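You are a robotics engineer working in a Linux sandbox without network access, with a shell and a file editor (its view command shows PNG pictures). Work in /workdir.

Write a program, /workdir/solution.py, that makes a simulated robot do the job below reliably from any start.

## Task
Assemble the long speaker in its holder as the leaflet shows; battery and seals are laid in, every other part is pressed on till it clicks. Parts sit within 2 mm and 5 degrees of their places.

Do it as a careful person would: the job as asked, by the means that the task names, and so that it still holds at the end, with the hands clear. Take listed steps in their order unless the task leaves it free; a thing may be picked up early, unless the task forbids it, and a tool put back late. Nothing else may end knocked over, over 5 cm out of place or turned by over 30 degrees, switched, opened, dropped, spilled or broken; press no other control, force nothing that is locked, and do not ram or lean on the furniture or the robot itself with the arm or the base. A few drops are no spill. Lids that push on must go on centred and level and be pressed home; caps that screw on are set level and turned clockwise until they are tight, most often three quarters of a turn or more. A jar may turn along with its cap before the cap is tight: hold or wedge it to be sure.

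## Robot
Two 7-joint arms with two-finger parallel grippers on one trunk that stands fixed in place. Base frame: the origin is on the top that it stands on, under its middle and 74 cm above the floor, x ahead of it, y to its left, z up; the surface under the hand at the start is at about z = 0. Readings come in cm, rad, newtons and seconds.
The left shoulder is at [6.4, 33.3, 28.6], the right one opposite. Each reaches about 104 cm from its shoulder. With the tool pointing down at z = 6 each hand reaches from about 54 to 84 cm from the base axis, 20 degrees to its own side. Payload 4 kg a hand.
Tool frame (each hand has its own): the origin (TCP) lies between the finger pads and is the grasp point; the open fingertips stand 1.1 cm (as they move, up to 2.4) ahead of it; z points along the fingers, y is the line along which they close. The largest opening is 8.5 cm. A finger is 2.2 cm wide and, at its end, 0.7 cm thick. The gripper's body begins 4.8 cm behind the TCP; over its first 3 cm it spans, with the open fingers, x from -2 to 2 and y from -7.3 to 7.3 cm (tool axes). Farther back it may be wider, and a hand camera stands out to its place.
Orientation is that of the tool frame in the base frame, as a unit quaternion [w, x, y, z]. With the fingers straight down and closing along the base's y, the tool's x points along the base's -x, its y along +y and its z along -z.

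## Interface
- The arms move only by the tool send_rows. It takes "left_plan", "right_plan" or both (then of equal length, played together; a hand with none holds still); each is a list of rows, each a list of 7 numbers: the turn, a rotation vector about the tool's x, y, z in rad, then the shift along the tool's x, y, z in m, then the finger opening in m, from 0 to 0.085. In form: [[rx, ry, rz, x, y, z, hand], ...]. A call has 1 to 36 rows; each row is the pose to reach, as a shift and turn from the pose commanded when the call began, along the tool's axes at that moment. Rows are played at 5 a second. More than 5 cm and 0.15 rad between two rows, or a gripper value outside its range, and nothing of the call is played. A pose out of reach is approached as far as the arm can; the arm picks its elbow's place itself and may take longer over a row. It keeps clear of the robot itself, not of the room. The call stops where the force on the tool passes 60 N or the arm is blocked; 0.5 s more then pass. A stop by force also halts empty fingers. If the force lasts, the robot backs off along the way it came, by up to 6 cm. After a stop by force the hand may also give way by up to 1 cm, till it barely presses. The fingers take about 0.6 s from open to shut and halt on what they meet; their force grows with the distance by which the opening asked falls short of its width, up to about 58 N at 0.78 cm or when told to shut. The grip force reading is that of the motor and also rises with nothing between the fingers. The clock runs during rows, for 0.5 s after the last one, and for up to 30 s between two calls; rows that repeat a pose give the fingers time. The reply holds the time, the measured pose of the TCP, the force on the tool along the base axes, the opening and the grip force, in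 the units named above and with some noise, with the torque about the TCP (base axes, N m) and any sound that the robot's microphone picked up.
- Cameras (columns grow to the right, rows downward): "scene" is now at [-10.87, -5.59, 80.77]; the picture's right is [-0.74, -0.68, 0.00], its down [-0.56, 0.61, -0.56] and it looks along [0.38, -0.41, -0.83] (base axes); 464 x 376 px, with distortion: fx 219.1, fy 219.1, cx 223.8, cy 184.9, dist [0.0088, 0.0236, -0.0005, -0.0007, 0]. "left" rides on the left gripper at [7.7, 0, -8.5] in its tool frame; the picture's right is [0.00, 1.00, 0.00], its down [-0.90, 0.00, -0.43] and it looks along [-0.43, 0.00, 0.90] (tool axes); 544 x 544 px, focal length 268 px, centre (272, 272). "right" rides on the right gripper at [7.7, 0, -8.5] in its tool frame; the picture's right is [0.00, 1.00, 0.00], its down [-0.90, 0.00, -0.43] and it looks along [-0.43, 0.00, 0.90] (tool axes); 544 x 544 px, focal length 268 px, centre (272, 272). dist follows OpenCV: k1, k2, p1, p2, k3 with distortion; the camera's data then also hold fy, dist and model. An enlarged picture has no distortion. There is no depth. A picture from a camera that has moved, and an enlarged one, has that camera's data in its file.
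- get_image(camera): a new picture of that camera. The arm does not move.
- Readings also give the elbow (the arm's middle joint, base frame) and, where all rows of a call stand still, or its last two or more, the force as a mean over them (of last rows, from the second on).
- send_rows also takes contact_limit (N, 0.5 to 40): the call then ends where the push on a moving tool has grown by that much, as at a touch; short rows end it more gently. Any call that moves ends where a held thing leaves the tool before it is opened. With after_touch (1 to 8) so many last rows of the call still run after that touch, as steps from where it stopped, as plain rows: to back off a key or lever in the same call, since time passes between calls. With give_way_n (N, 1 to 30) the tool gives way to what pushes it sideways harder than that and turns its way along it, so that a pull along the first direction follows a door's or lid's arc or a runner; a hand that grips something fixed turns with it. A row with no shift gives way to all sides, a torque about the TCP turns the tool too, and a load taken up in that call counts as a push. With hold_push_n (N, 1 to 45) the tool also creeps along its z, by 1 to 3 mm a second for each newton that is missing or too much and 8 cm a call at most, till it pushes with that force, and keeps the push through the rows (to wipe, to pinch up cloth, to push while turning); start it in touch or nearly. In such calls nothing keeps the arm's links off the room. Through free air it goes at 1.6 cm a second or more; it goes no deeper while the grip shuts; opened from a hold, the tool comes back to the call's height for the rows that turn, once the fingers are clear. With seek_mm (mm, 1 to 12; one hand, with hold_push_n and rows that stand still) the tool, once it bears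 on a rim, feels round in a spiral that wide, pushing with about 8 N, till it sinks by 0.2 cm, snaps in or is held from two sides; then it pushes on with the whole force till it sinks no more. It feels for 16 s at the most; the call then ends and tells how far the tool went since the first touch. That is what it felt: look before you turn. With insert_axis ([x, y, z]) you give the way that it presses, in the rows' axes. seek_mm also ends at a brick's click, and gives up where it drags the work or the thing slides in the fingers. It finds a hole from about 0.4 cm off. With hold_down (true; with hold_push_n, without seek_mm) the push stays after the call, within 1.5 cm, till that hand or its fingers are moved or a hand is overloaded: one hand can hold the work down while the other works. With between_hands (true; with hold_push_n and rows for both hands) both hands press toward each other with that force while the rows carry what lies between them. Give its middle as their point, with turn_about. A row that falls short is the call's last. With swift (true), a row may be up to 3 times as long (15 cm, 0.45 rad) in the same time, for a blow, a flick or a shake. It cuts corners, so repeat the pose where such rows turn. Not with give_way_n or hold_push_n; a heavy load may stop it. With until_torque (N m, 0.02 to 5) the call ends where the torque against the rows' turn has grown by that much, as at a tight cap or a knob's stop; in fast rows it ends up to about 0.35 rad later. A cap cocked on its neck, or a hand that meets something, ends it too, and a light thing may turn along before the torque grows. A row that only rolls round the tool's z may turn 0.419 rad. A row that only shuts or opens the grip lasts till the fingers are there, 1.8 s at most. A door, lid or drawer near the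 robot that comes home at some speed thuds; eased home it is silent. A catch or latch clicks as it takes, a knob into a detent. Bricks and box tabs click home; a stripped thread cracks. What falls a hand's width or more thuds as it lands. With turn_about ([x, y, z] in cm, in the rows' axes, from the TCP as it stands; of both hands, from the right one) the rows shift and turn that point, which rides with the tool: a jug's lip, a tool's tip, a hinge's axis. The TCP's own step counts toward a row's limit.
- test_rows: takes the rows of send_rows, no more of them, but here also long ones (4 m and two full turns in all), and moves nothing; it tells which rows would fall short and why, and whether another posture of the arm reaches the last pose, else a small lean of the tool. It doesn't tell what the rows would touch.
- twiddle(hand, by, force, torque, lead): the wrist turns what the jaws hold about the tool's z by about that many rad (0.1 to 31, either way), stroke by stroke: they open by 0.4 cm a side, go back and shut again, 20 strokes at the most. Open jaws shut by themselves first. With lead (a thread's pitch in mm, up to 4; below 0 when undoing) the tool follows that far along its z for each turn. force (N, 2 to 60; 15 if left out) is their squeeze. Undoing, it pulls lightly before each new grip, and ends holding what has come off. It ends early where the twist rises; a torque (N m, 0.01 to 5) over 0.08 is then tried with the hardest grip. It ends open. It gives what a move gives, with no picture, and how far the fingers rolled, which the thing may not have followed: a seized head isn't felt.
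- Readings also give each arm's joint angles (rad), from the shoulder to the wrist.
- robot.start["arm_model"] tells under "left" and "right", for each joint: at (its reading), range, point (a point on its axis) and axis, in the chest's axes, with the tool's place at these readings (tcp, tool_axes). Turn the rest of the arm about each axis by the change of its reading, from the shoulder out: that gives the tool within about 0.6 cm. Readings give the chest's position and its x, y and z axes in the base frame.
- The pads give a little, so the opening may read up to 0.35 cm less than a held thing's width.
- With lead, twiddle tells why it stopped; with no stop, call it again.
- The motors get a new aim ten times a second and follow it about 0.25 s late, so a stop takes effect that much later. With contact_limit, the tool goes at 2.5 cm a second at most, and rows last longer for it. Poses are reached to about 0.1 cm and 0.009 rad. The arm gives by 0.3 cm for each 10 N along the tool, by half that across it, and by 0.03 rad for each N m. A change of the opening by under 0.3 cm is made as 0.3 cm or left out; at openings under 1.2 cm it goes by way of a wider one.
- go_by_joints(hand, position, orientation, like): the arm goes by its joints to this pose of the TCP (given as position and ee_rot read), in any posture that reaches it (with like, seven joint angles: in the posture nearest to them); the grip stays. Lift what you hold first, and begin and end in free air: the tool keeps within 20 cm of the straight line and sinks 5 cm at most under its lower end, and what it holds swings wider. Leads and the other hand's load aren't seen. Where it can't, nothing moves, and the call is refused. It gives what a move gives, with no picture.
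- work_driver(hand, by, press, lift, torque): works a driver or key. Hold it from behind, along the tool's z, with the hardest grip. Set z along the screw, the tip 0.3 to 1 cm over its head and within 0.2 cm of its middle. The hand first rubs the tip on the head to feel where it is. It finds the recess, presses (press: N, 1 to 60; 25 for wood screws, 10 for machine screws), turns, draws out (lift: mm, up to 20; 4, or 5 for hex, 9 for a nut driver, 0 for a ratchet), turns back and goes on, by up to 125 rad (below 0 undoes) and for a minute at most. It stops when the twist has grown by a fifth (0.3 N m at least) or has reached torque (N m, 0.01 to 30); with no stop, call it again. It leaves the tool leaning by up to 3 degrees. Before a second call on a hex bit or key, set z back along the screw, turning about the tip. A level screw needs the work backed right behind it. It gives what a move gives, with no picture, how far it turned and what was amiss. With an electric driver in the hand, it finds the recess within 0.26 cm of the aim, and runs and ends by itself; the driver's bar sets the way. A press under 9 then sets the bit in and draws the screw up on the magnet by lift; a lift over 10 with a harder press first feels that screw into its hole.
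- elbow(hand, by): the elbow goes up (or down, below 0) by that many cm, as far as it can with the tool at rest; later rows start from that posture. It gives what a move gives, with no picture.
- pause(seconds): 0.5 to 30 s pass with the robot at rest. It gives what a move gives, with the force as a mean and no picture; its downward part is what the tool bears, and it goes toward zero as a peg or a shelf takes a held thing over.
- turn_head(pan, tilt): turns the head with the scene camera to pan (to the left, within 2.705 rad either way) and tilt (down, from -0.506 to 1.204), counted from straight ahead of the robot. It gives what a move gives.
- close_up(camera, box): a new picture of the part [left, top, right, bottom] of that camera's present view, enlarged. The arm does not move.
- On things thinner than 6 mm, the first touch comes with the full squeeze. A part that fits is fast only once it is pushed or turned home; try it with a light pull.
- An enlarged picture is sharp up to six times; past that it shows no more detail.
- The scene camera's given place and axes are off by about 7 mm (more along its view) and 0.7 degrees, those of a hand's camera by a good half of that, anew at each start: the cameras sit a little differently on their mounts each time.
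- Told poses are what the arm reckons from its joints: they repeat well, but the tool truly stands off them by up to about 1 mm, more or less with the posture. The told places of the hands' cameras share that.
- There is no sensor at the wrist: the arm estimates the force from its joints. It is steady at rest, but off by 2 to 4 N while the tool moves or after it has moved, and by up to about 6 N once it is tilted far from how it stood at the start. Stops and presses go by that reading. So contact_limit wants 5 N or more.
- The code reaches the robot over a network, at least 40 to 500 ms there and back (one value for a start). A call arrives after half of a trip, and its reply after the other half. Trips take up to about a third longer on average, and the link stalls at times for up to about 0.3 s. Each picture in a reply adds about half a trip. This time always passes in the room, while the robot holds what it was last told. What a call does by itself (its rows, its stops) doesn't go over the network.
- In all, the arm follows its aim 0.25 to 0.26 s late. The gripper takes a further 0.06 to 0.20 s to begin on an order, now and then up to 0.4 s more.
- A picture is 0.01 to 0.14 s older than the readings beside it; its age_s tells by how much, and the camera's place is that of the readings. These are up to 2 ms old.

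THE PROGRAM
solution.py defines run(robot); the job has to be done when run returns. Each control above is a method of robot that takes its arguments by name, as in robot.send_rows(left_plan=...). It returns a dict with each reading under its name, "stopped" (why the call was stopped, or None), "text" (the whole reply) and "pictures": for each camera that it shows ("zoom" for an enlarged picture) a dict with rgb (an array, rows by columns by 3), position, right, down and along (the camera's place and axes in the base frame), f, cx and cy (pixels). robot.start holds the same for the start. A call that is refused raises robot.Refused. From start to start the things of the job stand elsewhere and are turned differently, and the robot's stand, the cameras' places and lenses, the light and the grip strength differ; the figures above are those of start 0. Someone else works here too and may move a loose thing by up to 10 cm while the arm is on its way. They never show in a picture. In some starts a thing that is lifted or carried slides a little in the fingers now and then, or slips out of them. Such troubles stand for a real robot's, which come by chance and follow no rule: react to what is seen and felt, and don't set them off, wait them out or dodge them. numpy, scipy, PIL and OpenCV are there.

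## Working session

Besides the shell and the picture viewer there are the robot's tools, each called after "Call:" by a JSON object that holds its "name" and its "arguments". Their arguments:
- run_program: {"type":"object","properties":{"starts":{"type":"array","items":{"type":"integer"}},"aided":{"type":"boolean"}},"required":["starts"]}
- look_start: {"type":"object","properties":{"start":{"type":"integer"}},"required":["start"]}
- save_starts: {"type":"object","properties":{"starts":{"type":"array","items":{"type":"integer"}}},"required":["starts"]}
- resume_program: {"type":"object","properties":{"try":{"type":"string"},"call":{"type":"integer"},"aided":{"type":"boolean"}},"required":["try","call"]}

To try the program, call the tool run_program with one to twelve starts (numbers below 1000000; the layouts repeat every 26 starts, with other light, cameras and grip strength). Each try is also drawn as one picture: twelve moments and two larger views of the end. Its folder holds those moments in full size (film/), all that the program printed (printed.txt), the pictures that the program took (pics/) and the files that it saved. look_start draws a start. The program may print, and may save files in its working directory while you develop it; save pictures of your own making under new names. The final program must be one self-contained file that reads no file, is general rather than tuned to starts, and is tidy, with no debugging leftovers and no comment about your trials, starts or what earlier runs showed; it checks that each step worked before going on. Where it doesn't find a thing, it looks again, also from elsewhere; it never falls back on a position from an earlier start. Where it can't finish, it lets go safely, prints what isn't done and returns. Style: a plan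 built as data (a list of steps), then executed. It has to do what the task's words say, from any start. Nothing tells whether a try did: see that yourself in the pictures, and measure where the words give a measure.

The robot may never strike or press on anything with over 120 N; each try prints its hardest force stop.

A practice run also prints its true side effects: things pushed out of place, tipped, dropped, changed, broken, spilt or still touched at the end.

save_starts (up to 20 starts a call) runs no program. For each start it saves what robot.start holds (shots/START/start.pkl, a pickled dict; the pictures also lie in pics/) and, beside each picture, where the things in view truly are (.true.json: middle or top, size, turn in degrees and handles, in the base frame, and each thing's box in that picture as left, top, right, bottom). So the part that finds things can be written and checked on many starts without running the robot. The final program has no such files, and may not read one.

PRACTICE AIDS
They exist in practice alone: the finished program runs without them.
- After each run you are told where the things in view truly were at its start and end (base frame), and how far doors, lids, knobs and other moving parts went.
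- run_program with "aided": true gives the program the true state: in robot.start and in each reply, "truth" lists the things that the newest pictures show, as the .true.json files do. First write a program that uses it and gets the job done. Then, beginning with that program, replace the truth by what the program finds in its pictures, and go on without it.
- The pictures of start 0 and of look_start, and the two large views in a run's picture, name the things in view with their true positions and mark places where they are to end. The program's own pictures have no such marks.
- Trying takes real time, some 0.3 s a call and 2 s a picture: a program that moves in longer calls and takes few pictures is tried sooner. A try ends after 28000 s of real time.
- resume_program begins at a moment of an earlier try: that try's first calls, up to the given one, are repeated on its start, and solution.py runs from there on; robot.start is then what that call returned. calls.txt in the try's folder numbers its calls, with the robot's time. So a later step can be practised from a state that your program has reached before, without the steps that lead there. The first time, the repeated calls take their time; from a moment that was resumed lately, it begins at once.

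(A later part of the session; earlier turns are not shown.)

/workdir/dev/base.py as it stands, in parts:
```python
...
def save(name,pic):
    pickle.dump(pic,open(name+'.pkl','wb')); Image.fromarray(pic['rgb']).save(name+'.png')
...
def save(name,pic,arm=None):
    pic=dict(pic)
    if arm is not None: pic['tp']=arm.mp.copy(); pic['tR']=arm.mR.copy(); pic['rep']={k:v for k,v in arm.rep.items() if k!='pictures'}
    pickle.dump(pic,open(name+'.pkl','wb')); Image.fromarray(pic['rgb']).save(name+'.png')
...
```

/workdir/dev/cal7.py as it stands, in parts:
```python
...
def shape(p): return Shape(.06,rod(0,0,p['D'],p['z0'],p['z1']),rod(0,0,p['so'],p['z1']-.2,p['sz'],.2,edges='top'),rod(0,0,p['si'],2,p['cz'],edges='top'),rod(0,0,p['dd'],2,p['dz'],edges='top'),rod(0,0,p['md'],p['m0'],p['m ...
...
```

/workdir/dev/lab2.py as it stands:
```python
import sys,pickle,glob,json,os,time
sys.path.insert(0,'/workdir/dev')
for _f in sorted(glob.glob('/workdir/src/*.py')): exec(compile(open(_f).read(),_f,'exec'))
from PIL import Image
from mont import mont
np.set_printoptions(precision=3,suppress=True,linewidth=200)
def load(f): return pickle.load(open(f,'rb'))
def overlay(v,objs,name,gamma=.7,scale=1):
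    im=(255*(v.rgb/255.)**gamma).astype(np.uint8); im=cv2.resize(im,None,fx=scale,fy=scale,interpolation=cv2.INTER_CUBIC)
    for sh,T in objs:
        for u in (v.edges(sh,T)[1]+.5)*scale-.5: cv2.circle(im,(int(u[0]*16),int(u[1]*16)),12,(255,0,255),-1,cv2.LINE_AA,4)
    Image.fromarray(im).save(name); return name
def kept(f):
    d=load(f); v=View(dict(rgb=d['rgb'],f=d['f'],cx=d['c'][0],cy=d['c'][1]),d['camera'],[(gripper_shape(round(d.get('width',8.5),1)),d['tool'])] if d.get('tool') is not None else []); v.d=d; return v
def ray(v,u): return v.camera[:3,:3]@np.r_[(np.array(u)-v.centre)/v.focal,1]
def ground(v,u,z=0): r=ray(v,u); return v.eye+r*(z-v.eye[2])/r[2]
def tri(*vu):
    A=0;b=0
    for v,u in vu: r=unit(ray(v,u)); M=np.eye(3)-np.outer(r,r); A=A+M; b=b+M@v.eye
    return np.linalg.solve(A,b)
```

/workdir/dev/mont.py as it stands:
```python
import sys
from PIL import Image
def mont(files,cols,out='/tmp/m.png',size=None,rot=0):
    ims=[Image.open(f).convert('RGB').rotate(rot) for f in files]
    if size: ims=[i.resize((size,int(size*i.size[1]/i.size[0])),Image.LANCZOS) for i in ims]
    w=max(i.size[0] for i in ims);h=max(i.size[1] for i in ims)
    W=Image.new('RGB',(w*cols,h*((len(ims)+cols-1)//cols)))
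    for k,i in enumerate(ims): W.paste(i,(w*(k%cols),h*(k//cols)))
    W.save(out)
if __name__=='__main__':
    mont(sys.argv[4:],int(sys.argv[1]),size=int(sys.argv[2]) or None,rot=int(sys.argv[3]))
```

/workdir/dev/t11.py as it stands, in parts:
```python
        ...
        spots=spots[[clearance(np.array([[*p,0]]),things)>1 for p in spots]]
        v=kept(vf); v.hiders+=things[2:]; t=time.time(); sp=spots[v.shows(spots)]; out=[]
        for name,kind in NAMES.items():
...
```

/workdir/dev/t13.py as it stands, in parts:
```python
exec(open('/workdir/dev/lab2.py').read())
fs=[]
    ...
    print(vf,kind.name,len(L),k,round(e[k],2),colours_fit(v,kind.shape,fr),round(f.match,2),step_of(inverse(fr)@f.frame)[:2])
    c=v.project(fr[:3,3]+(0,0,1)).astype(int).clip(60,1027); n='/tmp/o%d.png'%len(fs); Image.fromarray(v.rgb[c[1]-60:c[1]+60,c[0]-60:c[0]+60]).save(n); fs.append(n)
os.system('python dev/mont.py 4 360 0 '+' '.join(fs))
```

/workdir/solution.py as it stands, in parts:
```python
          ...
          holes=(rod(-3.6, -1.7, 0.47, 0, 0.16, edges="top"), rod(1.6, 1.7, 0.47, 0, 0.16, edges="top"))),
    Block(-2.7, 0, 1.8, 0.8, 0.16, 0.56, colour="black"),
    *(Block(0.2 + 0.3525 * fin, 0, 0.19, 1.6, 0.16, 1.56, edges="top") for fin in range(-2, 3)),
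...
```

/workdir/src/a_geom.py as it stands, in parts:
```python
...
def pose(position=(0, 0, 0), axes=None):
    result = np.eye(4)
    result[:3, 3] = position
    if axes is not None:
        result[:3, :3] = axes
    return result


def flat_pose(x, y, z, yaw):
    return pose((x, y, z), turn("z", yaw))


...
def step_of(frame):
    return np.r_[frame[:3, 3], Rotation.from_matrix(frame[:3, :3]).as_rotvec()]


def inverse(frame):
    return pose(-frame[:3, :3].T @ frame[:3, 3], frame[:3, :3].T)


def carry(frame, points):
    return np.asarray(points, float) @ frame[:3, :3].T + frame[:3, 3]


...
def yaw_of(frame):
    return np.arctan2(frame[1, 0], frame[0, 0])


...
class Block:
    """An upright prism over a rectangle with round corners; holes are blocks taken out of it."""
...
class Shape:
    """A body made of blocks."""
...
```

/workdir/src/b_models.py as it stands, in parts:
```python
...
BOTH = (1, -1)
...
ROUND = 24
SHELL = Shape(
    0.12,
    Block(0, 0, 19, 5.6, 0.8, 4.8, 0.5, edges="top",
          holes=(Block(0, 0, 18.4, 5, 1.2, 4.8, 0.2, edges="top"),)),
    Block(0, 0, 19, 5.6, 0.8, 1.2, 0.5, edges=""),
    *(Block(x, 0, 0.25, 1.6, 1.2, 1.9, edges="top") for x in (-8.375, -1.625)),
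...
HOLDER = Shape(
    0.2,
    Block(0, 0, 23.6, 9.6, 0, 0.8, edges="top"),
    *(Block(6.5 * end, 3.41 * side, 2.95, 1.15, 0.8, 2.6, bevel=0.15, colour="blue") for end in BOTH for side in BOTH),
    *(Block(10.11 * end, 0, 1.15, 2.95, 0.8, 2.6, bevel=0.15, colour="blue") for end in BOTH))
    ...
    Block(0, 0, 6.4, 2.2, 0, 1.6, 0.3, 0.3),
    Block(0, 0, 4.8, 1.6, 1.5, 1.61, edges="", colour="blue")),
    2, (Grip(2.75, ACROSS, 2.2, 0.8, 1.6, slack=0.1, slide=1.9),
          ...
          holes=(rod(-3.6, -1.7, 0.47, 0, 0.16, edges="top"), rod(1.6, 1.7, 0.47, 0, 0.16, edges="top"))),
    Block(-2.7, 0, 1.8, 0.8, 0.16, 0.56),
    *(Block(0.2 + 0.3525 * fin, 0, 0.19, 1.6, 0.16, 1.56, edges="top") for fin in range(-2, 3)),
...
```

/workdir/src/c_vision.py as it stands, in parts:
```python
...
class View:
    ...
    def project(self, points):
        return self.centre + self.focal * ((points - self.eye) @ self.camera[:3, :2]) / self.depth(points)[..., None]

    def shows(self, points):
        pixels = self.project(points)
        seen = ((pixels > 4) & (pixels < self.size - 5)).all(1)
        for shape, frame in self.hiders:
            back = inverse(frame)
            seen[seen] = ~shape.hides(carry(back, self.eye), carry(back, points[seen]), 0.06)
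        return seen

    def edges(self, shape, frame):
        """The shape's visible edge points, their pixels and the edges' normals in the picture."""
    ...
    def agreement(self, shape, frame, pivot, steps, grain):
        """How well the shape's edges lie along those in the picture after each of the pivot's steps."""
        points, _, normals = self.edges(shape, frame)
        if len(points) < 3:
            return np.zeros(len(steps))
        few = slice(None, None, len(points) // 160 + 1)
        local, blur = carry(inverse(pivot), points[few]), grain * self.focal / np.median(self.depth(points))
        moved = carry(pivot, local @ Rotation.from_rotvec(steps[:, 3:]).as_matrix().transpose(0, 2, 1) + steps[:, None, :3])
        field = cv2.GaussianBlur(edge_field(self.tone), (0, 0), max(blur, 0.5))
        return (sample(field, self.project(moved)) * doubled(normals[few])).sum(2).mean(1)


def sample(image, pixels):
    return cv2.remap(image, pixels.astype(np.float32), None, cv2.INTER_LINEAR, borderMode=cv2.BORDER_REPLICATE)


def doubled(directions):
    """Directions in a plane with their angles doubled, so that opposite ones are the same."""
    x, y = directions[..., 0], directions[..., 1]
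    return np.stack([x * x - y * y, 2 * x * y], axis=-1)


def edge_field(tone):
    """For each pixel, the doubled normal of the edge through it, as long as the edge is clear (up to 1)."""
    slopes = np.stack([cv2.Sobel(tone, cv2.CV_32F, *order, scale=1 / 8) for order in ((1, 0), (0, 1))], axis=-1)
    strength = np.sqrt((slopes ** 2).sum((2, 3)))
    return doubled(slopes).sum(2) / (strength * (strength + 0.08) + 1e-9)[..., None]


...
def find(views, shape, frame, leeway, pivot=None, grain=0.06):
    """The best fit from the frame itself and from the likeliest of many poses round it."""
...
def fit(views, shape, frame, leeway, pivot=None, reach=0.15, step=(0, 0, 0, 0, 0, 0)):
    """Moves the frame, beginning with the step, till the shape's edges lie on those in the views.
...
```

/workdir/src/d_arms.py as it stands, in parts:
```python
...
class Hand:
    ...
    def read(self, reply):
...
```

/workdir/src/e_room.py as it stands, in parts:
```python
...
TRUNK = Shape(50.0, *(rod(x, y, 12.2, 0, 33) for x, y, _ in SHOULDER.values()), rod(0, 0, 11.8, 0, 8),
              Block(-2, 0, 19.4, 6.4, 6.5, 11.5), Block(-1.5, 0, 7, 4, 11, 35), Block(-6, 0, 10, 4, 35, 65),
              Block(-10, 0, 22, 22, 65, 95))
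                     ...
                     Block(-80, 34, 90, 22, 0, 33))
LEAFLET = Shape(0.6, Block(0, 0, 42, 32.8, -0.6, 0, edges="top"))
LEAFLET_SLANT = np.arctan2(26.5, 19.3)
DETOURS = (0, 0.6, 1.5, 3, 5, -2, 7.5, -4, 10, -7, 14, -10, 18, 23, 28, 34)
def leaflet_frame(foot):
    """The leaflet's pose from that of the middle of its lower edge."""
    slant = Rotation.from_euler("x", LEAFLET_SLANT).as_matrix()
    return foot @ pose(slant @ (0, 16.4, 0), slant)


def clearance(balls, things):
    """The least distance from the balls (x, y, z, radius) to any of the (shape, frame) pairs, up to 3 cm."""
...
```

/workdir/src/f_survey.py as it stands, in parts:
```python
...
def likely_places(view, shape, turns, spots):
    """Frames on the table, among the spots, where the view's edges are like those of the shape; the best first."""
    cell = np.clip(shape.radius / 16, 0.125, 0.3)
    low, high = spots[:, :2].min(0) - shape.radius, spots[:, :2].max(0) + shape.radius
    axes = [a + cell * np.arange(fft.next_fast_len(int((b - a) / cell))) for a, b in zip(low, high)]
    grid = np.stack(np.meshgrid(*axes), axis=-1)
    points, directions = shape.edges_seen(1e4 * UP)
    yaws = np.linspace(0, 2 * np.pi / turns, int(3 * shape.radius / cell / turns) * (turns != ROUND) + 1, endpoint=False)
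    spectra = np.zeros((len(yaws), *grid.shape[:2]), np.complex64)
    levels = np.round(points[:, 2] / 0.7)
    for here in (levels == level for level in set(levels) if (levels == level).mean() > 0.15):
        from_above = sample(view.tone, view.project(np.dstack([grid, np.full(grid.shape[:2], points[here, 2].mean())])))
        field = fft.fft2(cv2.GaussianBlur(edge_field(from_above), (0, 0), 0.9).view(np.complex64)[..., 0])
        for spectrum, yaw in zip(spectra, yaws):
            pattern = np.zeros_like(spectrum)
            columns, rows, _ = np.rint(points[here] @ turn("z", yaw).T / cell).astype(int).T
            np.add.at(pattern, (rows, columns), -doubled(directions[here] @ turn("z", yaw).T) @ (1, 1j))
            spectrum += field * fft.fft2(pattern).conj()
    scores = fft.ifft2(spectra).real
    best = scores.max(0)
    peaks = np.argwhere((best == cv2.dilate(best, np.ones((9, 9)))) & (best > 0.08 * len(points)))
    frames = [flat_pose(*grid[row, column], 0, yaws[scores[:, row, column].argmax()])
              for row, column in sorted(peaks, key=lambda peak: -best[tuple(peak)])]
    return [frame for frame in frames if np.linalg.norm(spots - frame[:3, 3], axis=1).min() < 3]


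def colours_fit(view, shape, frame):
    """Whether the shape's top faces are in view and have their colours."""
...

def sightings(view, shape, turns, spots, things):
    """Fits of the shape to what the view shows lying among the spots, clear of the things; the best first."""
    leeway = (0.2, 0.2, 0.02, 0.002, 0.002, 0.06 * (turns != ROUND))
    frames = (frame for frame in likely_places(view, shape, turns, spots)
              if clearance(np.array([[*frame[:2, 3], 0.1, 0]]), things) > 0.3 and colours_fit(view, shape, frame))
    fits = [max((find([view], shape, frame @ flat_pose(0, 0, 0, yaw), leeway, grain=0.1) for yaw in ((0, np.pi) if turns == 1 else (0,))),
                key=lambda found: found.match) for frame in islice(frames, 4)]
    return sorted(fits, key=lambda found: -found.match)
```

View /tmp/m.png

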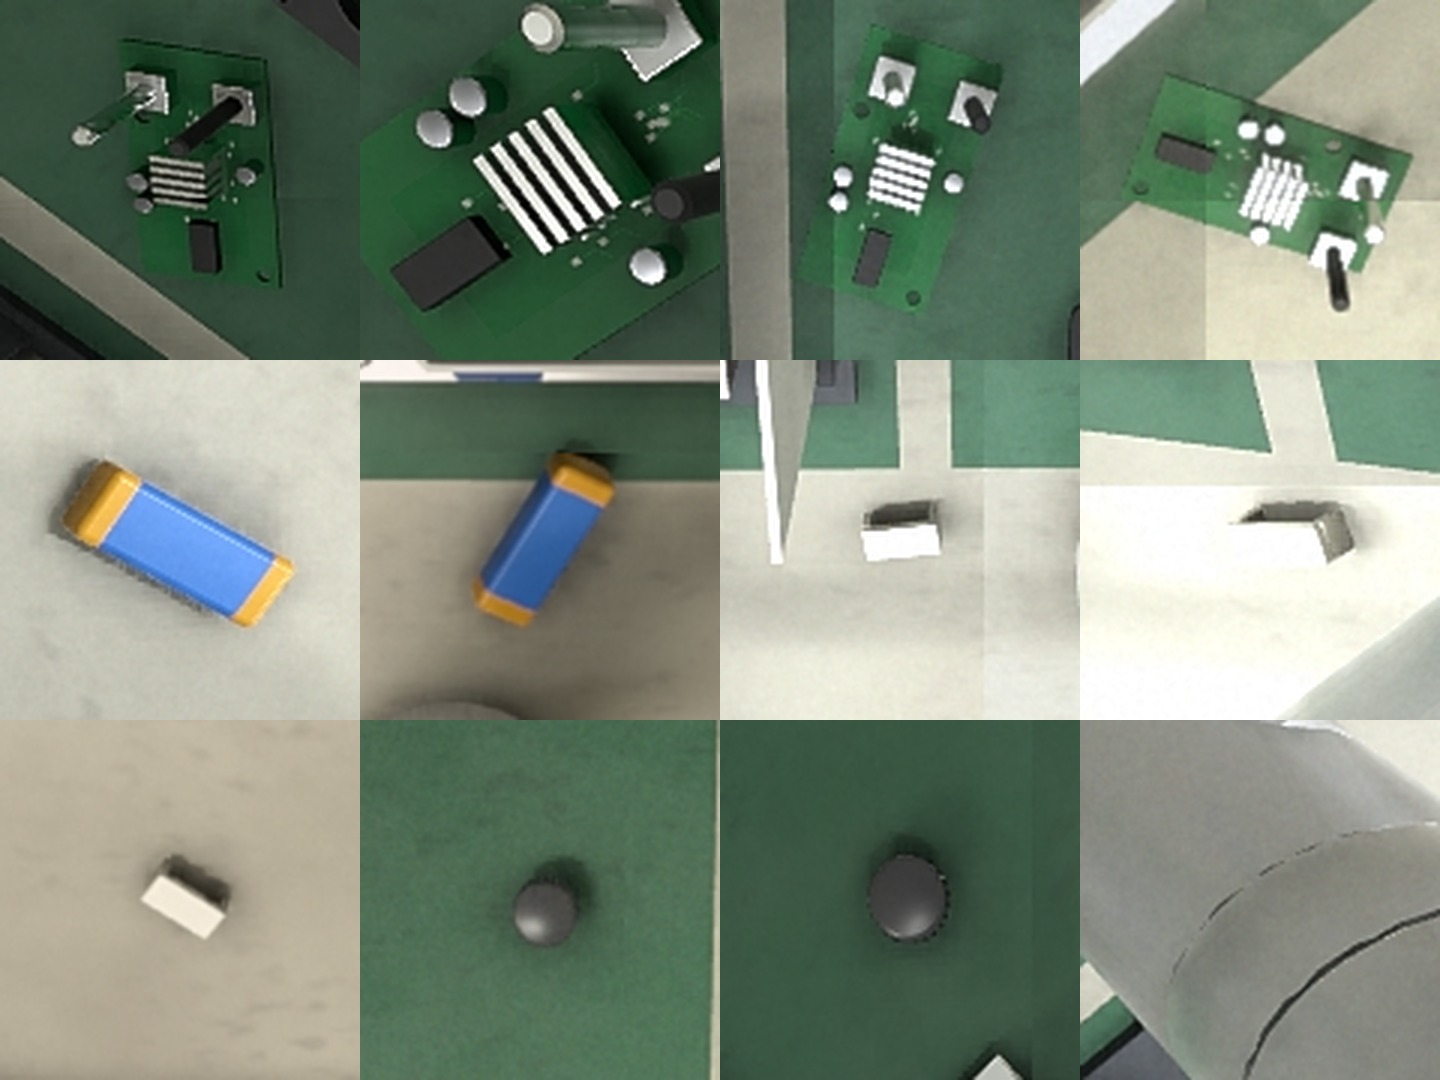

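```bash
cd /workdir && python - <<'EOF'
p='src/b_models.py'; s=open(p).read()
s=s.replace('''    Block(0, 0, 4.8, 1.6, 1.5, 1.61, edges="", colour="blue")),''','''    Block(0, 0, 4.8, 1.6, 1.5, 1.61, edges="", colour="blue"),
    *(Block(2.4 * end, 0, 0.002, 1.7, 1.5, 1.62, edges="top") for end in BOTH)),''')
s=s.replace('Block(-2.7, 0, 1.8, 0.8, 0.16, 0.56)','Block(-2.7, 0, 1.8, 0.8, 0.16, 0.56, colour="black")')
open(p,'w').write(s)
p='src/c_vision.py'; s=open(p).read()
old=s[s.index("        field = cv2.GaussianBlur(edge_field(self.tone)"):s.index("\n\ndef sample(")]
new='''        pixels = self.project(moved).clip(0, self.size - 1)
        low, high = np.maximum(pixels.min((0, 1)) - 8, 0).astype(int), (pixels.max((0, 1)) + 8).astype(int)
        field = cv2.GaussianBlur(edge_field(self.tone[low[1]:high[1], low[0]:high[0]]), (0, 0), max(blur, 0.5))
        return (sample(field, pixels - low) * doubled(normals[few])).sum(2).mean(1)
'''
s=s.replace(old,new); open(p,'w').write(s)
p='src/f_survey.py'; s=open(p).read()
s=s.replace("    cell = np.clip(shape.radius / 16, 0.125, 0.3)\n","    cell = 0.13 if shape.radius < 6 else 0.3\n")
s=s.replace("int(3 * shape.radius / cell / turns) * (turns != ROUND) + 1, endpoint","1 if turns == ROUND else int(min(3 * shape.radius / cell, 72) / turns), endpoint")
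s=s[:s.index("def sightings(")]+'''def sightings(view, shape, turns, spots, things):
    """Fits of the shape to what the view shows lying among the spots, clear of the things; the best first."""
    frames = (frame for frame in likely_places(view, shape, turns, spots)
              if clearance(np.array([[*frame[:2, 3], 0.1, 0]]), things) > 0.3 and colours_fit(view, shape, frame))
    fits = [fit([view], shape, frame, lying_leeway(turns), reach=0.3) for frame in islice(frames, 6)]
    return sorted(fits, key=lambda found: -found.match)


def lying_leeway(turns):
    return 0.3, 0.3, 0.03, 0.003, 0.003, 0.08 * (turns != ROUND)
'''
open(p,'w').write(s)
EOF
sed -i 's/v.hiders+=things\[2:\]/v.hiders+=things/' dev/t11.py; python dev/t11.py
```

```text
0/v0 21 gril 79,X29,X29,X28,X27,X21 | baff 57,X41,X23,X23,X17,X15 | boar 65,X34,X18 | batt 71 | seal 62,30 | driv 67,62 | bass 58,X27,X20,X16,X15,X13 | modu 60 | butt 71 | knob 67,x37,X26,X24,X21,X13 | clip 53,X31,X28,X24,X7,X0
0/v1 20 gril 78,X16,X14,X13,X9,X7 | baff 61,X49,X33,X25,X18,X15 | boar 62,x33,X26,X15 | batt 71,x21 | seal 72,66 | driv 59,56,X7 | bass 57,X28,X22,X12,X11,X9 | modu 42,X23 | butt 75 | knob 71,X30,X20,X17,X16,X15 | clip X38,X35,X28,X26,X21,X0
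0/v2 17 gril 80,X26,X17,X14,X12,X11 | baff 53,X42,X26,X18,X14,X14 | boar X17,X12,X12 | batt MISS | seal 74,71 | driv 62,58,X14,X13,X7 | bass 59,X33,X22,X21,X18,X15 | modu 65 | butt 74 | knob X24,X21,X21,X18,X17,X15 | clip X29,X26,X26,X22,X20,X17,MISS
16/v0 20 gril 80,X24,X18,X17,X17,X17 | baff 57,X51,X30,X24,X20,X17 | boar 58,X20 | batt 69,x31,x28 | seal 72,64 | driv 67,63,X21,X19,X18,X18 | bass 54,X28,X21,X18,X17,X16 | modu 59 | butt 78,x31 | knob 45,X38,X32,X29,X28,X23 | clip 53,X30,X28,x25,X22,X12
16/v1 20 gril 75,X15,X15,X14,X14,X14 | baff 51,X40,X26,X20,X15,X13 | boar 60,X19,X18 | batt 69 | seal 73,73 | driv 67,61,X15,X14 | bass 61,X22,X19,X16,X15,X12 | modu 68 | butt 76 | knob X40,X24,X22,X22,X21,X20 | clip 55,X33,X27,X26,X21,X21
16/v2 16 gril 50 | baff 61,X46,X27,X23,X19,X15 | boar 67,X30,X18,X18,X13 | batt 68,53,X34 | seal  | driv  | bass 61,X20,X16 | modu 63 | butt 77 | knob X27,X18 | clip 70,X19,X16,X16,X7,X4
21/v0 16 gril 81,X31,X21,X13,X11,X9 | baff 56,X46,X23,X21,X19,X17 | boar X24,X20 | batt X22,MISS | seal 76,73 | driv 76,69 | bass 66,X35,X26,X26,X23,X18 | modu 65 | butt 78,x24 | knob 64,X38,X29,X26,X22,X19 | clip 63,X38,X36,X32,X31,X31
21/v1 18 gril 80,X54,X40,X6,X5,X5 | baff 54,X42,X22,X20,X17,X14 | boar 66,X15 | batt 73 | seal 78,76 | driv 73 | bass X33,X32,X29,X15,X15,X14 | modu 70 | butt 77 | knob 53,X32,X25,X22,X22,X19 | clip 73,X49,X37,X28,X23,X1
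21/v2 15 gril  | baff 62,X50,X22,X16,X16,X12 | boar 64,X18,X16,X11,X10 | batt 73 | seal 79,78 | driv 71 | bass X20,X20,X15,X13,X13,X13 | modu 62 | butt 78,x35 | knob 63,x36,X24,X20,X14,X12 | clip 74,X19,X18,X7,X6,X6
24/v0 18 gril 79,X67,X45,X21 | baff 59,X45,X21,X21,X13,X13 | boar 61,X20,X16 | batt  | seal 73 | driv 67 | bass 63,X26,X23,X23 | modu 65 | butt 75,x38 | knob X41,X36,X36,X35,X34,X32 | clip 58,X37,X37,X29,X28,X24
24/v1 21 gril 81,X11 | baff 66,X57,X44,X39,X35,X18 | boar 62,X45,X30,X27,X21 | batt 69,x51 | seal 77,73 | driv 63,62 | bass 61,X35,X33,X22 | modu 71 | butt 76 | knob 71,X60,x38,X27,X25,X23 | clip X39,X33,X28,X20,X13,X0
24/v2 26 gril 79,X24,X13 | baff 61,X46,X27,X22,X19,X17 | boar 69,X9,X8 | batt 63,x33 | seal 76,76 | driv 63,58 | bass 51,X25,X20,X19,X17,X17 | modu 62 | butt 79 | knob x47,MISS | clip X26,X25,X23,X23,X18,X0,MISS
7/v0 17 gril 72,X47,X46,X44 | baff 59,X45,X27,X21 | boar 56,X22,X15 | batt 60,x44 | seal 59 | driv 67 | bass 67,X21,X20,X20,X15 | modu 64 | butt 74,x34 | knob 57,x39,X32,X28,X24,X22 | clip 74,X40,X35,X34,X28,X0
7/v1 26 gril 80 | baff 63,X51,X36,X30,X26,X14 | boar 62,X32,X19,X17 | batt 64 | seal 73,68 | driv 61,59 | bass 64,X26 | modu 68 | butt 79 | knob 57,X44,X23,X22,X16,X12 | clip X49,X35,X29,X8,X0,X0
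7/v2 12 gril 82 | baff 64,X28,X19,X17 | boar X16,X13,X9 | batt  | seal 73 | driv 64,X12 | bass X13 | modu X15 | butt 71 | knob 58,x37,X21,X18 | clip 62,x24,X17,X13,X11,X9
```

```bash
cd /workdir && cat > dev/t14.py <<'EOF'
exec(open('/workdir/dev/lab2.py').read())
TR={0:((29,-40),(61.7,-39.6,-95)),5:((19,-10),(52.2,-13.4,-89)),7:((29,-50),(62.6,-53.4,-90)),8:((19,-10),(52.9,-10,-90)),16:((19,10),(51.9,14.4,-90)),21:((19,10),(50.4,15.4,-88)),24:((19,-50),(52.9,-50,-90))}
HS=Shape(.15,*SHELL.blocks,*HOLDER.blocks); fs=[]
for n,(b,l) in TR.items():
    V=[kept(f) for f in sorted(glob.glob(f'runs/033_start{n}/v?.pkl'))]; v=V[0]; t=time.time()
    for w in V: w.hiders.append((TRUNK,np.eye(4)))
    spots=np.array([(x,y,.5) for x in range(6,61,3) for y in range(-75,46,3)]); spots=spots[v.shows(spots)]
    F=sightings(v,HS,2,spots,[(TRUNK,np.eye(4))])
    print(n,[(round(f.match,2),(f.frame[:2,3]-b).round(2),round(np.degrees(yaw_of(f.frame)),1)) for f in F[:3]],round(time.time()-t))
    base=flat_pose(*b,0,-np.pi/2); foot=base@pose((0,23,0)); tf=flat_pose(*l[:2],0,np.radians(l[2]))@pose((0,-9.65,0))
    for k in range(1,len(V)+1):
        f=find(V[:k],LEAFLET,leaflet_frame(foot),(3,1.5,.01,.002,.002,.05),foot,.3)
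        print('    leaf',k,round(f.match,2),step_of(inverse(leaflet_frame(tf))@f.frame).round(2),sum(len(w.edges(LEAFLET,f.frame)[0]) for w in V[:k]))
        if k==1: fs.append(overlay(v,[(LEAFLET,f.frame),(HS,F[0].frame)],'/tmp/o%d.png'%n,1))
os.system('python dev/mont.py 3 600 0 '+' '.join(fs[:6]))
EOF
python dev/t14.py
```

```text
0 [(np.float64(0.64), array([0.1 , 0.07]), np.float64(90.1)), (np.float64(0.23), array([11.06, 63.35]), np.float64(89.4))] 3
    leaf 1 0.73 [-0.38  0.08 -0.1   0.    0.01  0.01] 106
    leaf 2 0.51 [-0.42  0.08 -0.1   0.    0.01  0.01] 201
    leaf 3 0.44 [-0.44  0.11 -0.14  0.    0.01  0.01] 333
5 [(np.float64(0.7), array([-0.02, -0.1 ]), np.float64(90.2))] 3
    leaf 1 0.61 [-0.69 -0.07  0.09 -0.    0.    0.  ] 138
7 [(np.float64(0.67), array([0.02, 0.19]), np.float64(90.0)), (np.float64(0.34), array([-3.69,  3.51]), np.float64(90.3)), (np.float64(0.24), array([ 6.1 , 66.75]), np.float64(0.3))] 3
    leaf 1 0.73 [ 1.24 -0.    0.    0.   -0.   -0.  ] 81
    leaf 2 0.6 [ 0.24 -0.01  0.    0.   -0.   -0.  ] 175
    leaf 3 0.37 [ 0.14  0.15 -0.2   0.    0.01  0.01] 247
8 [(np.float64(0.67), array([-0.03, -0.01]), np.float64(89.9))] 3
    leaf 1 0.64 [-0.48 -0.09  0.13  0.   -0.   -0.  ] 131
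16 [(np.float64(0.73), array([-0.32, -0.07]), np.float64(90.1))] 3
    leaf 1 0.58 [-1.06 -0.24  0.32 -0.   -0.   -0.  ] 91
    leaf 2 0.52 [-1.87  0.   -0.    0.   -0.   -0.  ] 171
    leaf 3 0.51 [-0.53 -0.02  0.04  0.   -0.   -0.  ] 212
21 [(np.float64(0.76), array([-0.15, -0.27]), np.float64(90.1))] 2
    leaf 1 0.6 [-2.01 -0.14  0.19 -0.   -0.   -0.  ] 94
    leaf 2 0.53 [-1.61  0.07 -0.1   0.    0.   -0.  ] 184
    leaf 3 0.62 [-1.61  0.07 -0.1   0.   -0.   -0.  ] 256
24 [(np.float64(0.74), array([0.22, 0.15]), np.float64(90.1)), (np.float64(0.32), array([-8.34, 58.36]), np.float64(90.0)), (np.float64(0.29), array([-6.47,  7.35]), np.float64(175.9))] 5
    leaf 1 0.7 [ 1.19  0.03 -0.04  0.    0.    0.  ] 112
    leaf 2 0.5 [ 1.15  0.04 -0.04  0.    0.    0.  ] 200
    leaf 3 0.53 [ 0.13  0.06 -0.07  0.    0.   -0.  ] 306
```

```bash
cd /workdir && python - <<'EOF'
exec(open('dev/lab2.py').read())
fs=[]
for vf,l in (('24/v1',(52.9,-50,-90)),('21/v1',(50.4,15.4,-88)),('7/v0',(62.6,-53.4,-90)),('5/v0',(52.2,-13.4,-89))):
    v=kept('runs/033_start%s.pkl'%vf); T=leaflet_frame(flat_pose(*l[:2],0,np.radians(l[2]))@pose((0,-9.65,0)))
    X,Y=np.meshgrid(np.arange(-24,24,.05),np.arange(-4,-19,-.05)); im=sample(v.rgb,v.project(carry(T,np.dstack([X,Y,0*X])))).copy()
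    for x in (-21,21): cv2.line(im,(int((x+24)*20),0),(int((x+24)*20),300),(255,0,255),1)
    cv2.line(im,(0,248),(960,248),(255,0,255),1); fs.append(im)
Image.fromarray(np.vstack(fs)).resize((1440,1800)).save('/tmp/m.png')
EOF
```

```text
(no output)
```

View /tmp/m.png

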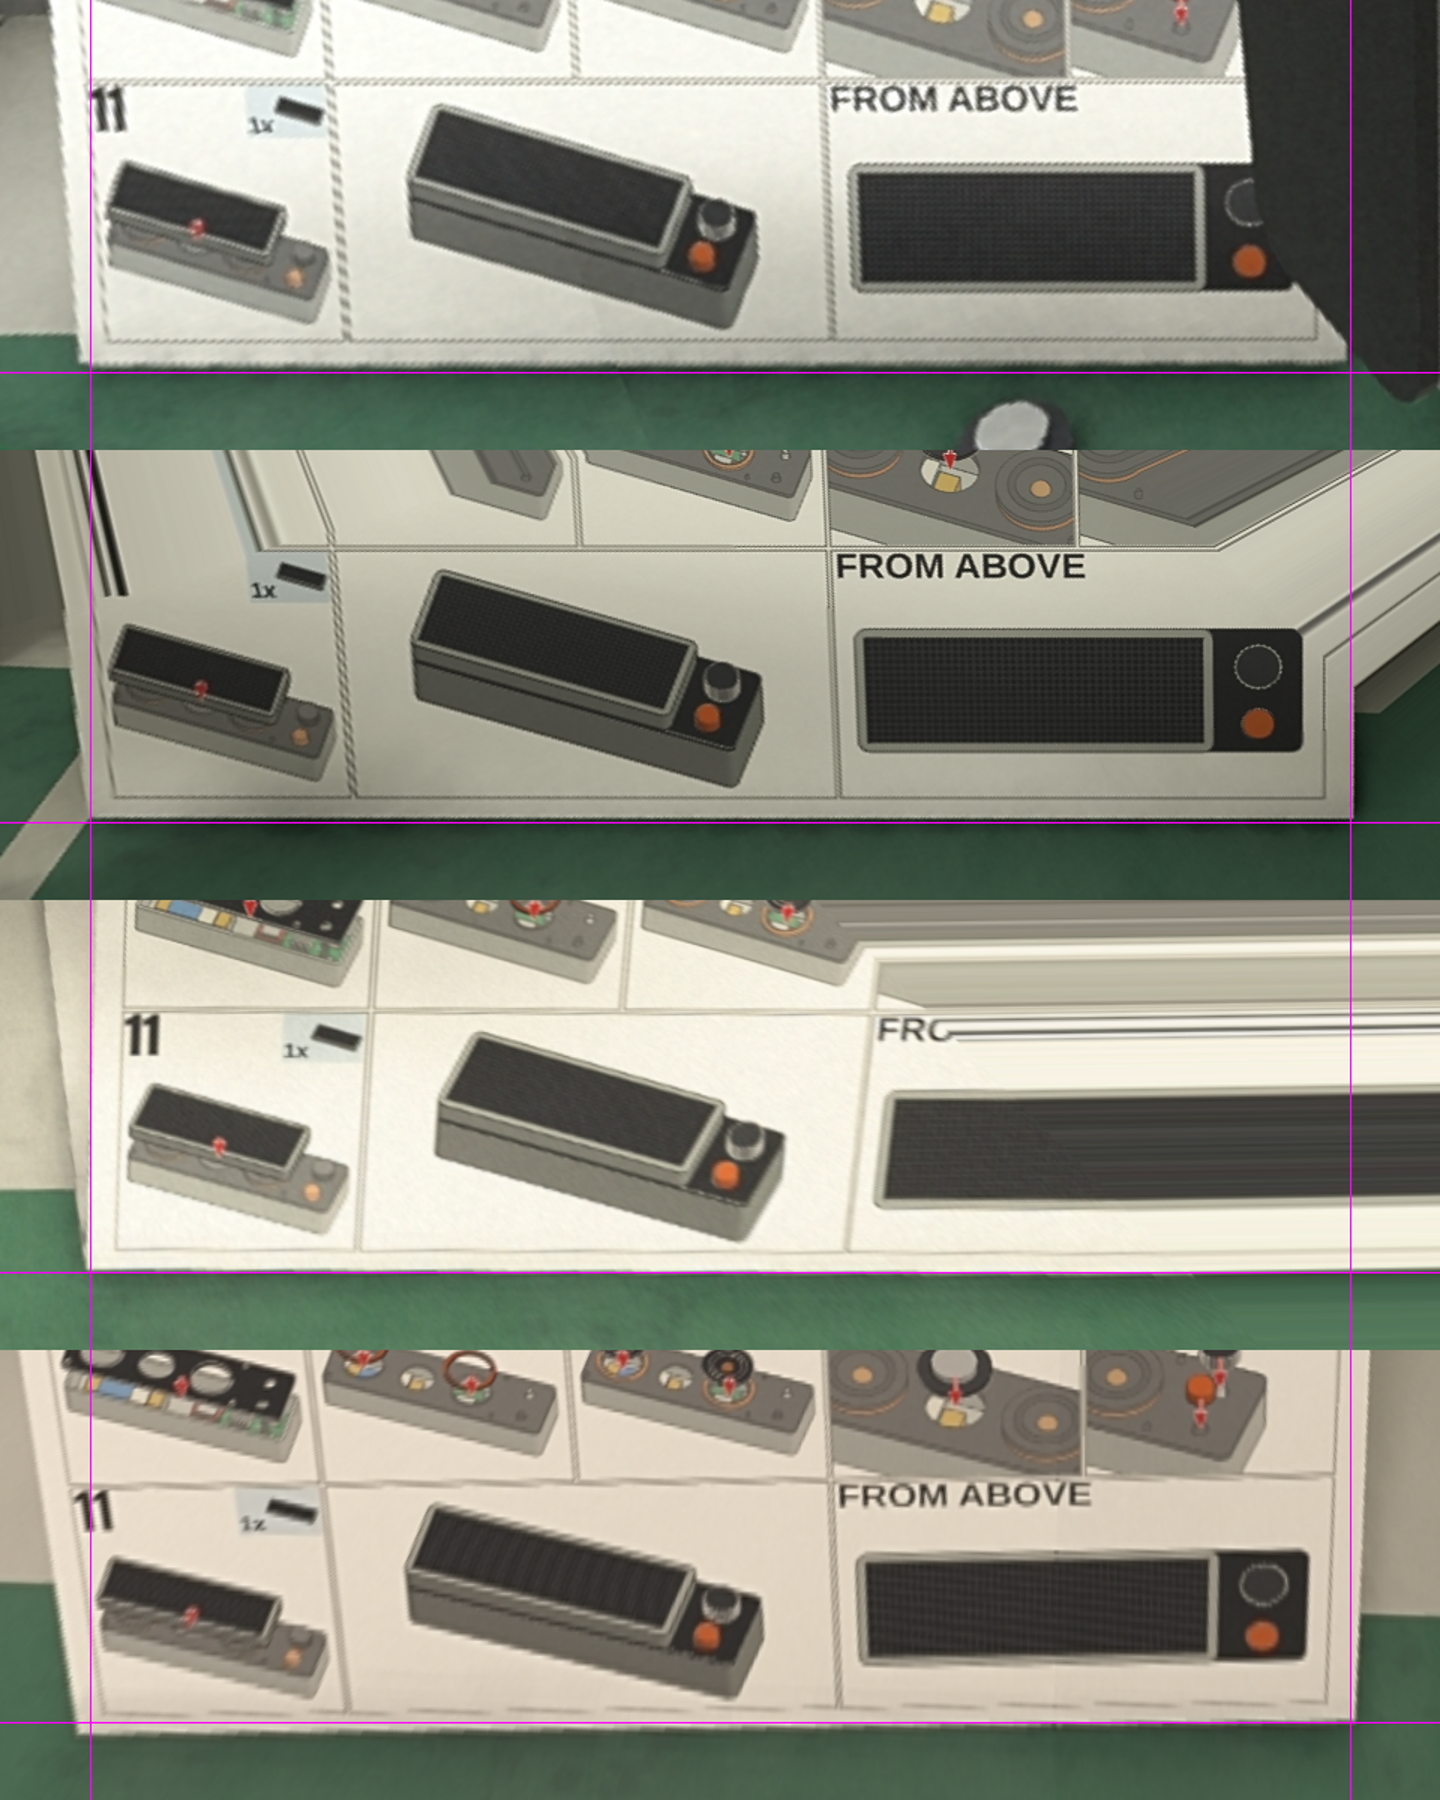

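```bash
cd /workdir && python - <<'EOF'
exec(open('dev/lab2.py').read())
for sl in (59,61,62,63,65):
  LEAFLET_SLANT=np.radians(sl); out=[]
  for vf,l in (('24/v1',(52.9,-50,-90)),('21/v0',(50.4,15.4,-88)),('7/v1',(62.6,-53.4,-90)),('5/v0',(52.2,-13.4,-89)),('8/v0',(52.9,-10,-90)),('0/v2',(61.7,-39.6,-95))):
    v=kept('runs/033_start%s.pkl'%vf); ft=flat_pose(*l[:2],0,np.radians(l[2]))@pose((0,-9.65,0)); T=leaflet_frame(ft)
    f=find([v],LEAFLET,T,(.2,.2,.1,.002,.002,.01),ft,.15); out.append(round(f.match,2))
  print(sl,out)
LEAFLET_SLANT=np.radians(62); fs=[]
for vf,l in (('7/v1',(62.6,-53.4,-90)),('5/v0',(52.2,-13.4,-89)),('0/v2',(61.7,-39.6,-95)),('24/v1',(52.9,-50,-90))):
    v=kept('runs/033_start%s.pkl'%vf); T=leaflet_frame(flat_pose(*l[:2],0,np.radians(l[2]))@pose((0,-9.65,0)))
    X,Y=np.meshgrid(np.arange(-24,24,.066667),np.arange(17,-19,-.066667)); im=sample(v.rgb,v.project(carry(T,np.dstack([X,Y,0*X])))).copy()
    for x in (-21,21): cv2.line(im,(int((x+24)*15),0),(int((x+24)*15),600),(255,0,255),1)
    for y in (-16.4,13.3): cv2.line(im,(0,int((17-y)*15)),(960,int((17-y)*15)),(255,0,255),1)
    fs.append(im)
Image.fromarray(np.vstack([np.hstack(fs[:2]),np.hstack(fs[2:])])).save('/tmp/m.png')
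EOF
```

```text
59 [np.float64(0.85), np.float64(0.74), np.float64(0.82), np.float64(0.74), np.float64(0.78), np.float64(0.76)]
61 [np.float64(0.86), np.float64(0.81), np.float64(0.83), np.float64(0.75), np.float64(0.79), np.float64(0.83)]
62 [np.float64(0.84), np.float64(0.63), np.float64(0.83), np.float64(0.62), np.float64(0.73), np.float64(0.77)]
63 [np.float64(0.82), np.float64(0.62), np.float64(0.82), np.float64(0.56), np.float64(0.62), np.float64(0.75)]
65 [np.float64(0.78), np.float64(0.6), np.float64(0.78), np.float64(0.53), np.float64(0.56), np.float64(0.72)]
```

View /tmp/m.png

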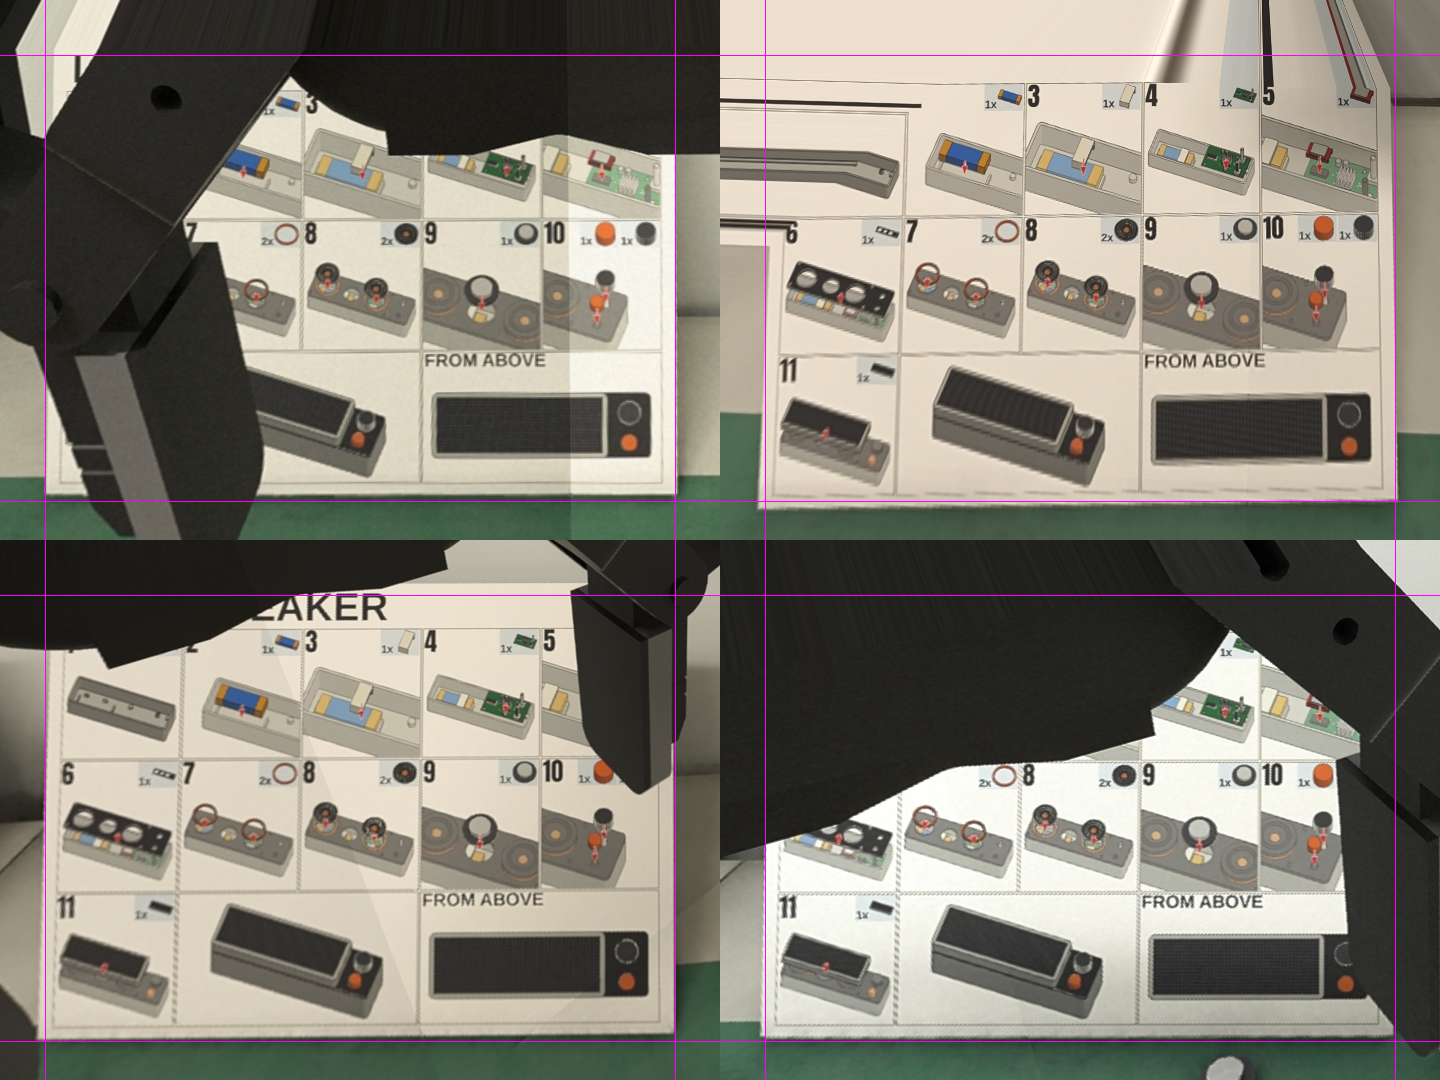

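```bash
cd /workdir && python - <<'EOF'
p='src/e_room.py'; s=open(p).read()
s=s.replace('Block(0, 0, 42, 32.8, -0.6, 0, edges="top"))','Block(0, 0, 42, 30.6, -0.6, 0, edges="top"))').replace("np.arctan2(26.5, 19.3)","np.radians(60)").replace("(0, 16.4, 0)","(0, 15.3, 0)")
open(p,'w').write(s)
EOF
python dev/t14.py | grep leaf
```

```text
    leaf 1 0.75 [-0.2   0.07 -0.12 -0.    0.01  0.  ] 107
    leaf 2 0.59 [-0.19  0.06 -0.11 -0.    0.01  0.  ] 202
    leaf 3 0.48 [-0.19  0.09 -0.15  0.    0.01  0.01] 345
    leaf 1 0.7 [ 0.1  -0.06  0.09 -0.    0.    0.  ] 142
    leaf 1 0.79 [-0.09 -0.    0.    0.   -0.   -0.  ] 85
    leaf 2 0.61 [ 0.11 -0.    0.   -0.   -0.   -0.  ] 177
    leaf 3 0.42 [-0.13  0.15 -0.26 -0.    0.01  0.01] 246
    leaf 1 0.74 [ 0.1  -0.07  0.12 -0.   -0.    0.  ] 135
    leaf 1 0.83 [-0.05 -0.2   0.36  0.   -0.    0.  ] 95
    leaf 2 0.55 [-1.21 -0.    0.02  0.   -0.    0.  ] 175
    leaf 3 0.52 [-0.04 -0.03  0.05 -0.   -0.   -0.  ] 218
    leaf 1 0.85 [ 0.04 -0.12  0.21  0.   -0.   -0.  ] 100
    leaf 2 0.68 [-0.25  0.06 -0.1   0.   -0.    0.  ] 188
    leaf 3 0.74 [-0.25  0.06 -0.1   0.   -0.   -0.  ] 257
    leaf 1 0.77 [-0.15  0.03 -0.05 -0.    0.    0.  ] 118
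    leaf 2 0.55 [ 0.87  0.03 -0.05 -0.    0.    0.  ] 204
    leaf 3 0.55 [-0.13  0.06 -0.09 -0.    0.    0.  ] 312
```

```bash
cd /workdir && cat dev/t2.py dev/t3.py | head -60; python - <<'EOF'
import json,glob
for n in (21,23):
    T={}
    for f in glob.glob(f'/workdir/shots/{n}/pics/*.true.json'):
        d=json.load(open(f)); d=d if isinstance(d,list) else d.get('things',d)
        for t in d: T[(t['name'][-10:],*t['centre'][:2])]=t['yaw']
    print(T)
EOF
```

```text
from lab2 import *
exec(open('/workdir/dev/dbg.py').read())
class Fake:
    def __init__(s,st): s.start=st
def layout(s):
    seen={}
    for f in glob.glob(f'/workdir/shots/{s}/pics/*.true.json'):
        d=json.load(open(f)); d=d if isinstance(d,list) else d['things']
        for t in d: seen[(t['name'],round(t['centre'][0]/3),round(t['centre'][1]/3))]=t
    return list(seen.values())
def mkjob(s):
    job=Job(Fake(load(f'/workdir/shots/{s}/start.pkl')))
    for t in layout(s):
        fr=flat_pose(*t['centre'][:2],0,np.radians(t['yaw']))
        if t['name'] in NAMES: job.loose.append(Part(NAMES[t['name']],fr))
        if t['name']=='header card': job.base=flat_pose(t['centre'][0]-7.5,t['centre'][1]-31.2,0,-np.pi/2)
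        if t['name']=='long grey shell': job.base=flat_pose(*t['centre'][:2],0,-np.pi/2)
        if t['name']=='leaflet': job.furniture.append((LEAFLET,leaflet_frame(fr@pose((0,-9.65,0)))))
    job.furniture.append((SURROUNDINGS,job.base)); return job
if __name__=='__main__':
  for s in map(int,sys.argv[1:]):
    job=mkjob(s)
    if job.base is None: print(s,'no base'); continue
    job.working=job.hands['right']; out=[]; t=time.time()
    for step in PLAN:
        if any(p.kind is step.kind for p in job.loose):
            try:
                c,part,hold,spot=job.choose(step); txt=f"{hold.side[0]}{np.degrees(hold.lean):.0f}"
                if spot is not None:
                    part.frame=spot; c,part,hold,spot=job.choose(step); txt+=f">{hold.side[0]}{np.degrees(hold.lean):.0f}"+('!' if spot is not None else '')
                job.working=job.hands[hold.side]
            except Trouble:
                part=[p for p in job.loose if p.kind is step.kind][0]; txt='XXX'+str(part.frame[:2,3])+str(len(job.ranked(step.kind.grips,lambda h:job.seat_strain(h,step))))
            job.loose.remove(part)
        else: txt='-'
        out.append(txt); job.done+=(step,)
    print(s,job.base[:2,3].round(),' '.join(out),round(time.time()-t))
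from t2 import *
def diag(s,kind,ndone):
    job=mkjob(s); job.done=tuple(PLAN[:ndone])
    for st in job.done:
        ps=[p for p in job.loose if p.kind is st.kind]
        if ps: job.loose.remove(ps[0])
    part=[p for p in job.loose if p.kind is kind][0]; print(s,kind.name,part.frame[:2,3],np.degrees(yaw_of(part.frame)).round(),'base',job.base[:2,3])
    rows=[]; things=job.things(part)
    for hold in holds_of(kind.grips):
        for fr in twins(kind,part.frame):
            tool=fr@hold.tool; path=[shifted(tool,h*UP) for h in (0,HOVER+2,1.2,3)]
            if not all(reaches(hold.side,t) for t in path[:2]): continue
            b=gripper_balls(round(hold.grip.width+1,2))
            r=[min(room_for(hold.side,t,b,[th]) for t in path) for th in things]
            k=int(np.argmin(r)); rows.append((r[k],hold.side,round(np.degrees(hold.lean)),hold.grip.x,round(hold.grip.direction,1),k,things[k][1][:2,3].round(),(placed(tool,b)@(0,0,1,-1)).min().round(2)))
    rows.sort(key=lambda r:-r[0])
    for r in rows[:5]: print('   ',round(r[0],2),*r[1:])
diag(10,CLIP,1); diag(17,CLIP,1); diag(11,GRILLE,12); diag(4,BATTERY,0); diag(23,MODULE,3)
{('ttery pack', 18.8, 30.6): 143.0, ('range seal', 21.9, -9.6): -11.0, ('range seal', 12.2, -14.3): 107.0, ('ttery clip', 36.9, 0.8): 82.0, ('cuit board', 28.8, 31.4): -52.0, ('ess module', 8.7, 26.3): 16.0, ('ack baffle', 28.4, 14.9): -87.0, ('bar driver', 6.5, 13.4): 98.0, ('bar driver', 39.9, -30.9): 178.0, (' bass disc', 41.1, -20.8): 168.0, ('olume knob', 27.9, -2.6): 130.0, ('ong grille', 21.2, -26.5): -14.0, ('leaflet', 50.4, 15.4): -88.0, ('eader card', 26.5, 41.2): -180.0, ('ng divider', 26.5, 44.4): -180.0, ('rt divider', 33.6, 50.8): -180.0}
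{('ttery pack', 17.4, -26.4): 97.0, ('range seal', 31.6, -57.0): -167.0, ('range seal', 12.1, -49.9): -135.0, ('ttery clip', 16.1, -58.2): 179.0, ('cuit board', 27.1, -24.8): -5.0, ('ess module', 13.1, -36.9): 80.0, ('ack baffle', 36.0, -37.1): -91.0, ('bar driver', 16.0, -68.5): 122.0, ('bar driver', 29.0, -68.3): -39.0, (' bass disc', 4.7, -56.1): 47.0, ('olume knob', 9.3, -64.2): 60.0, ('wer button', 42.9, -43.4): 161.0, ('ong grille', 39.7, -56.6): -84.0, ('eader card', 31.5, -8.8): -180.0, ('ng divider', 31.5, -5.6): -180.0, ('rt divider', 38.6, 0.8): -180.0}
```

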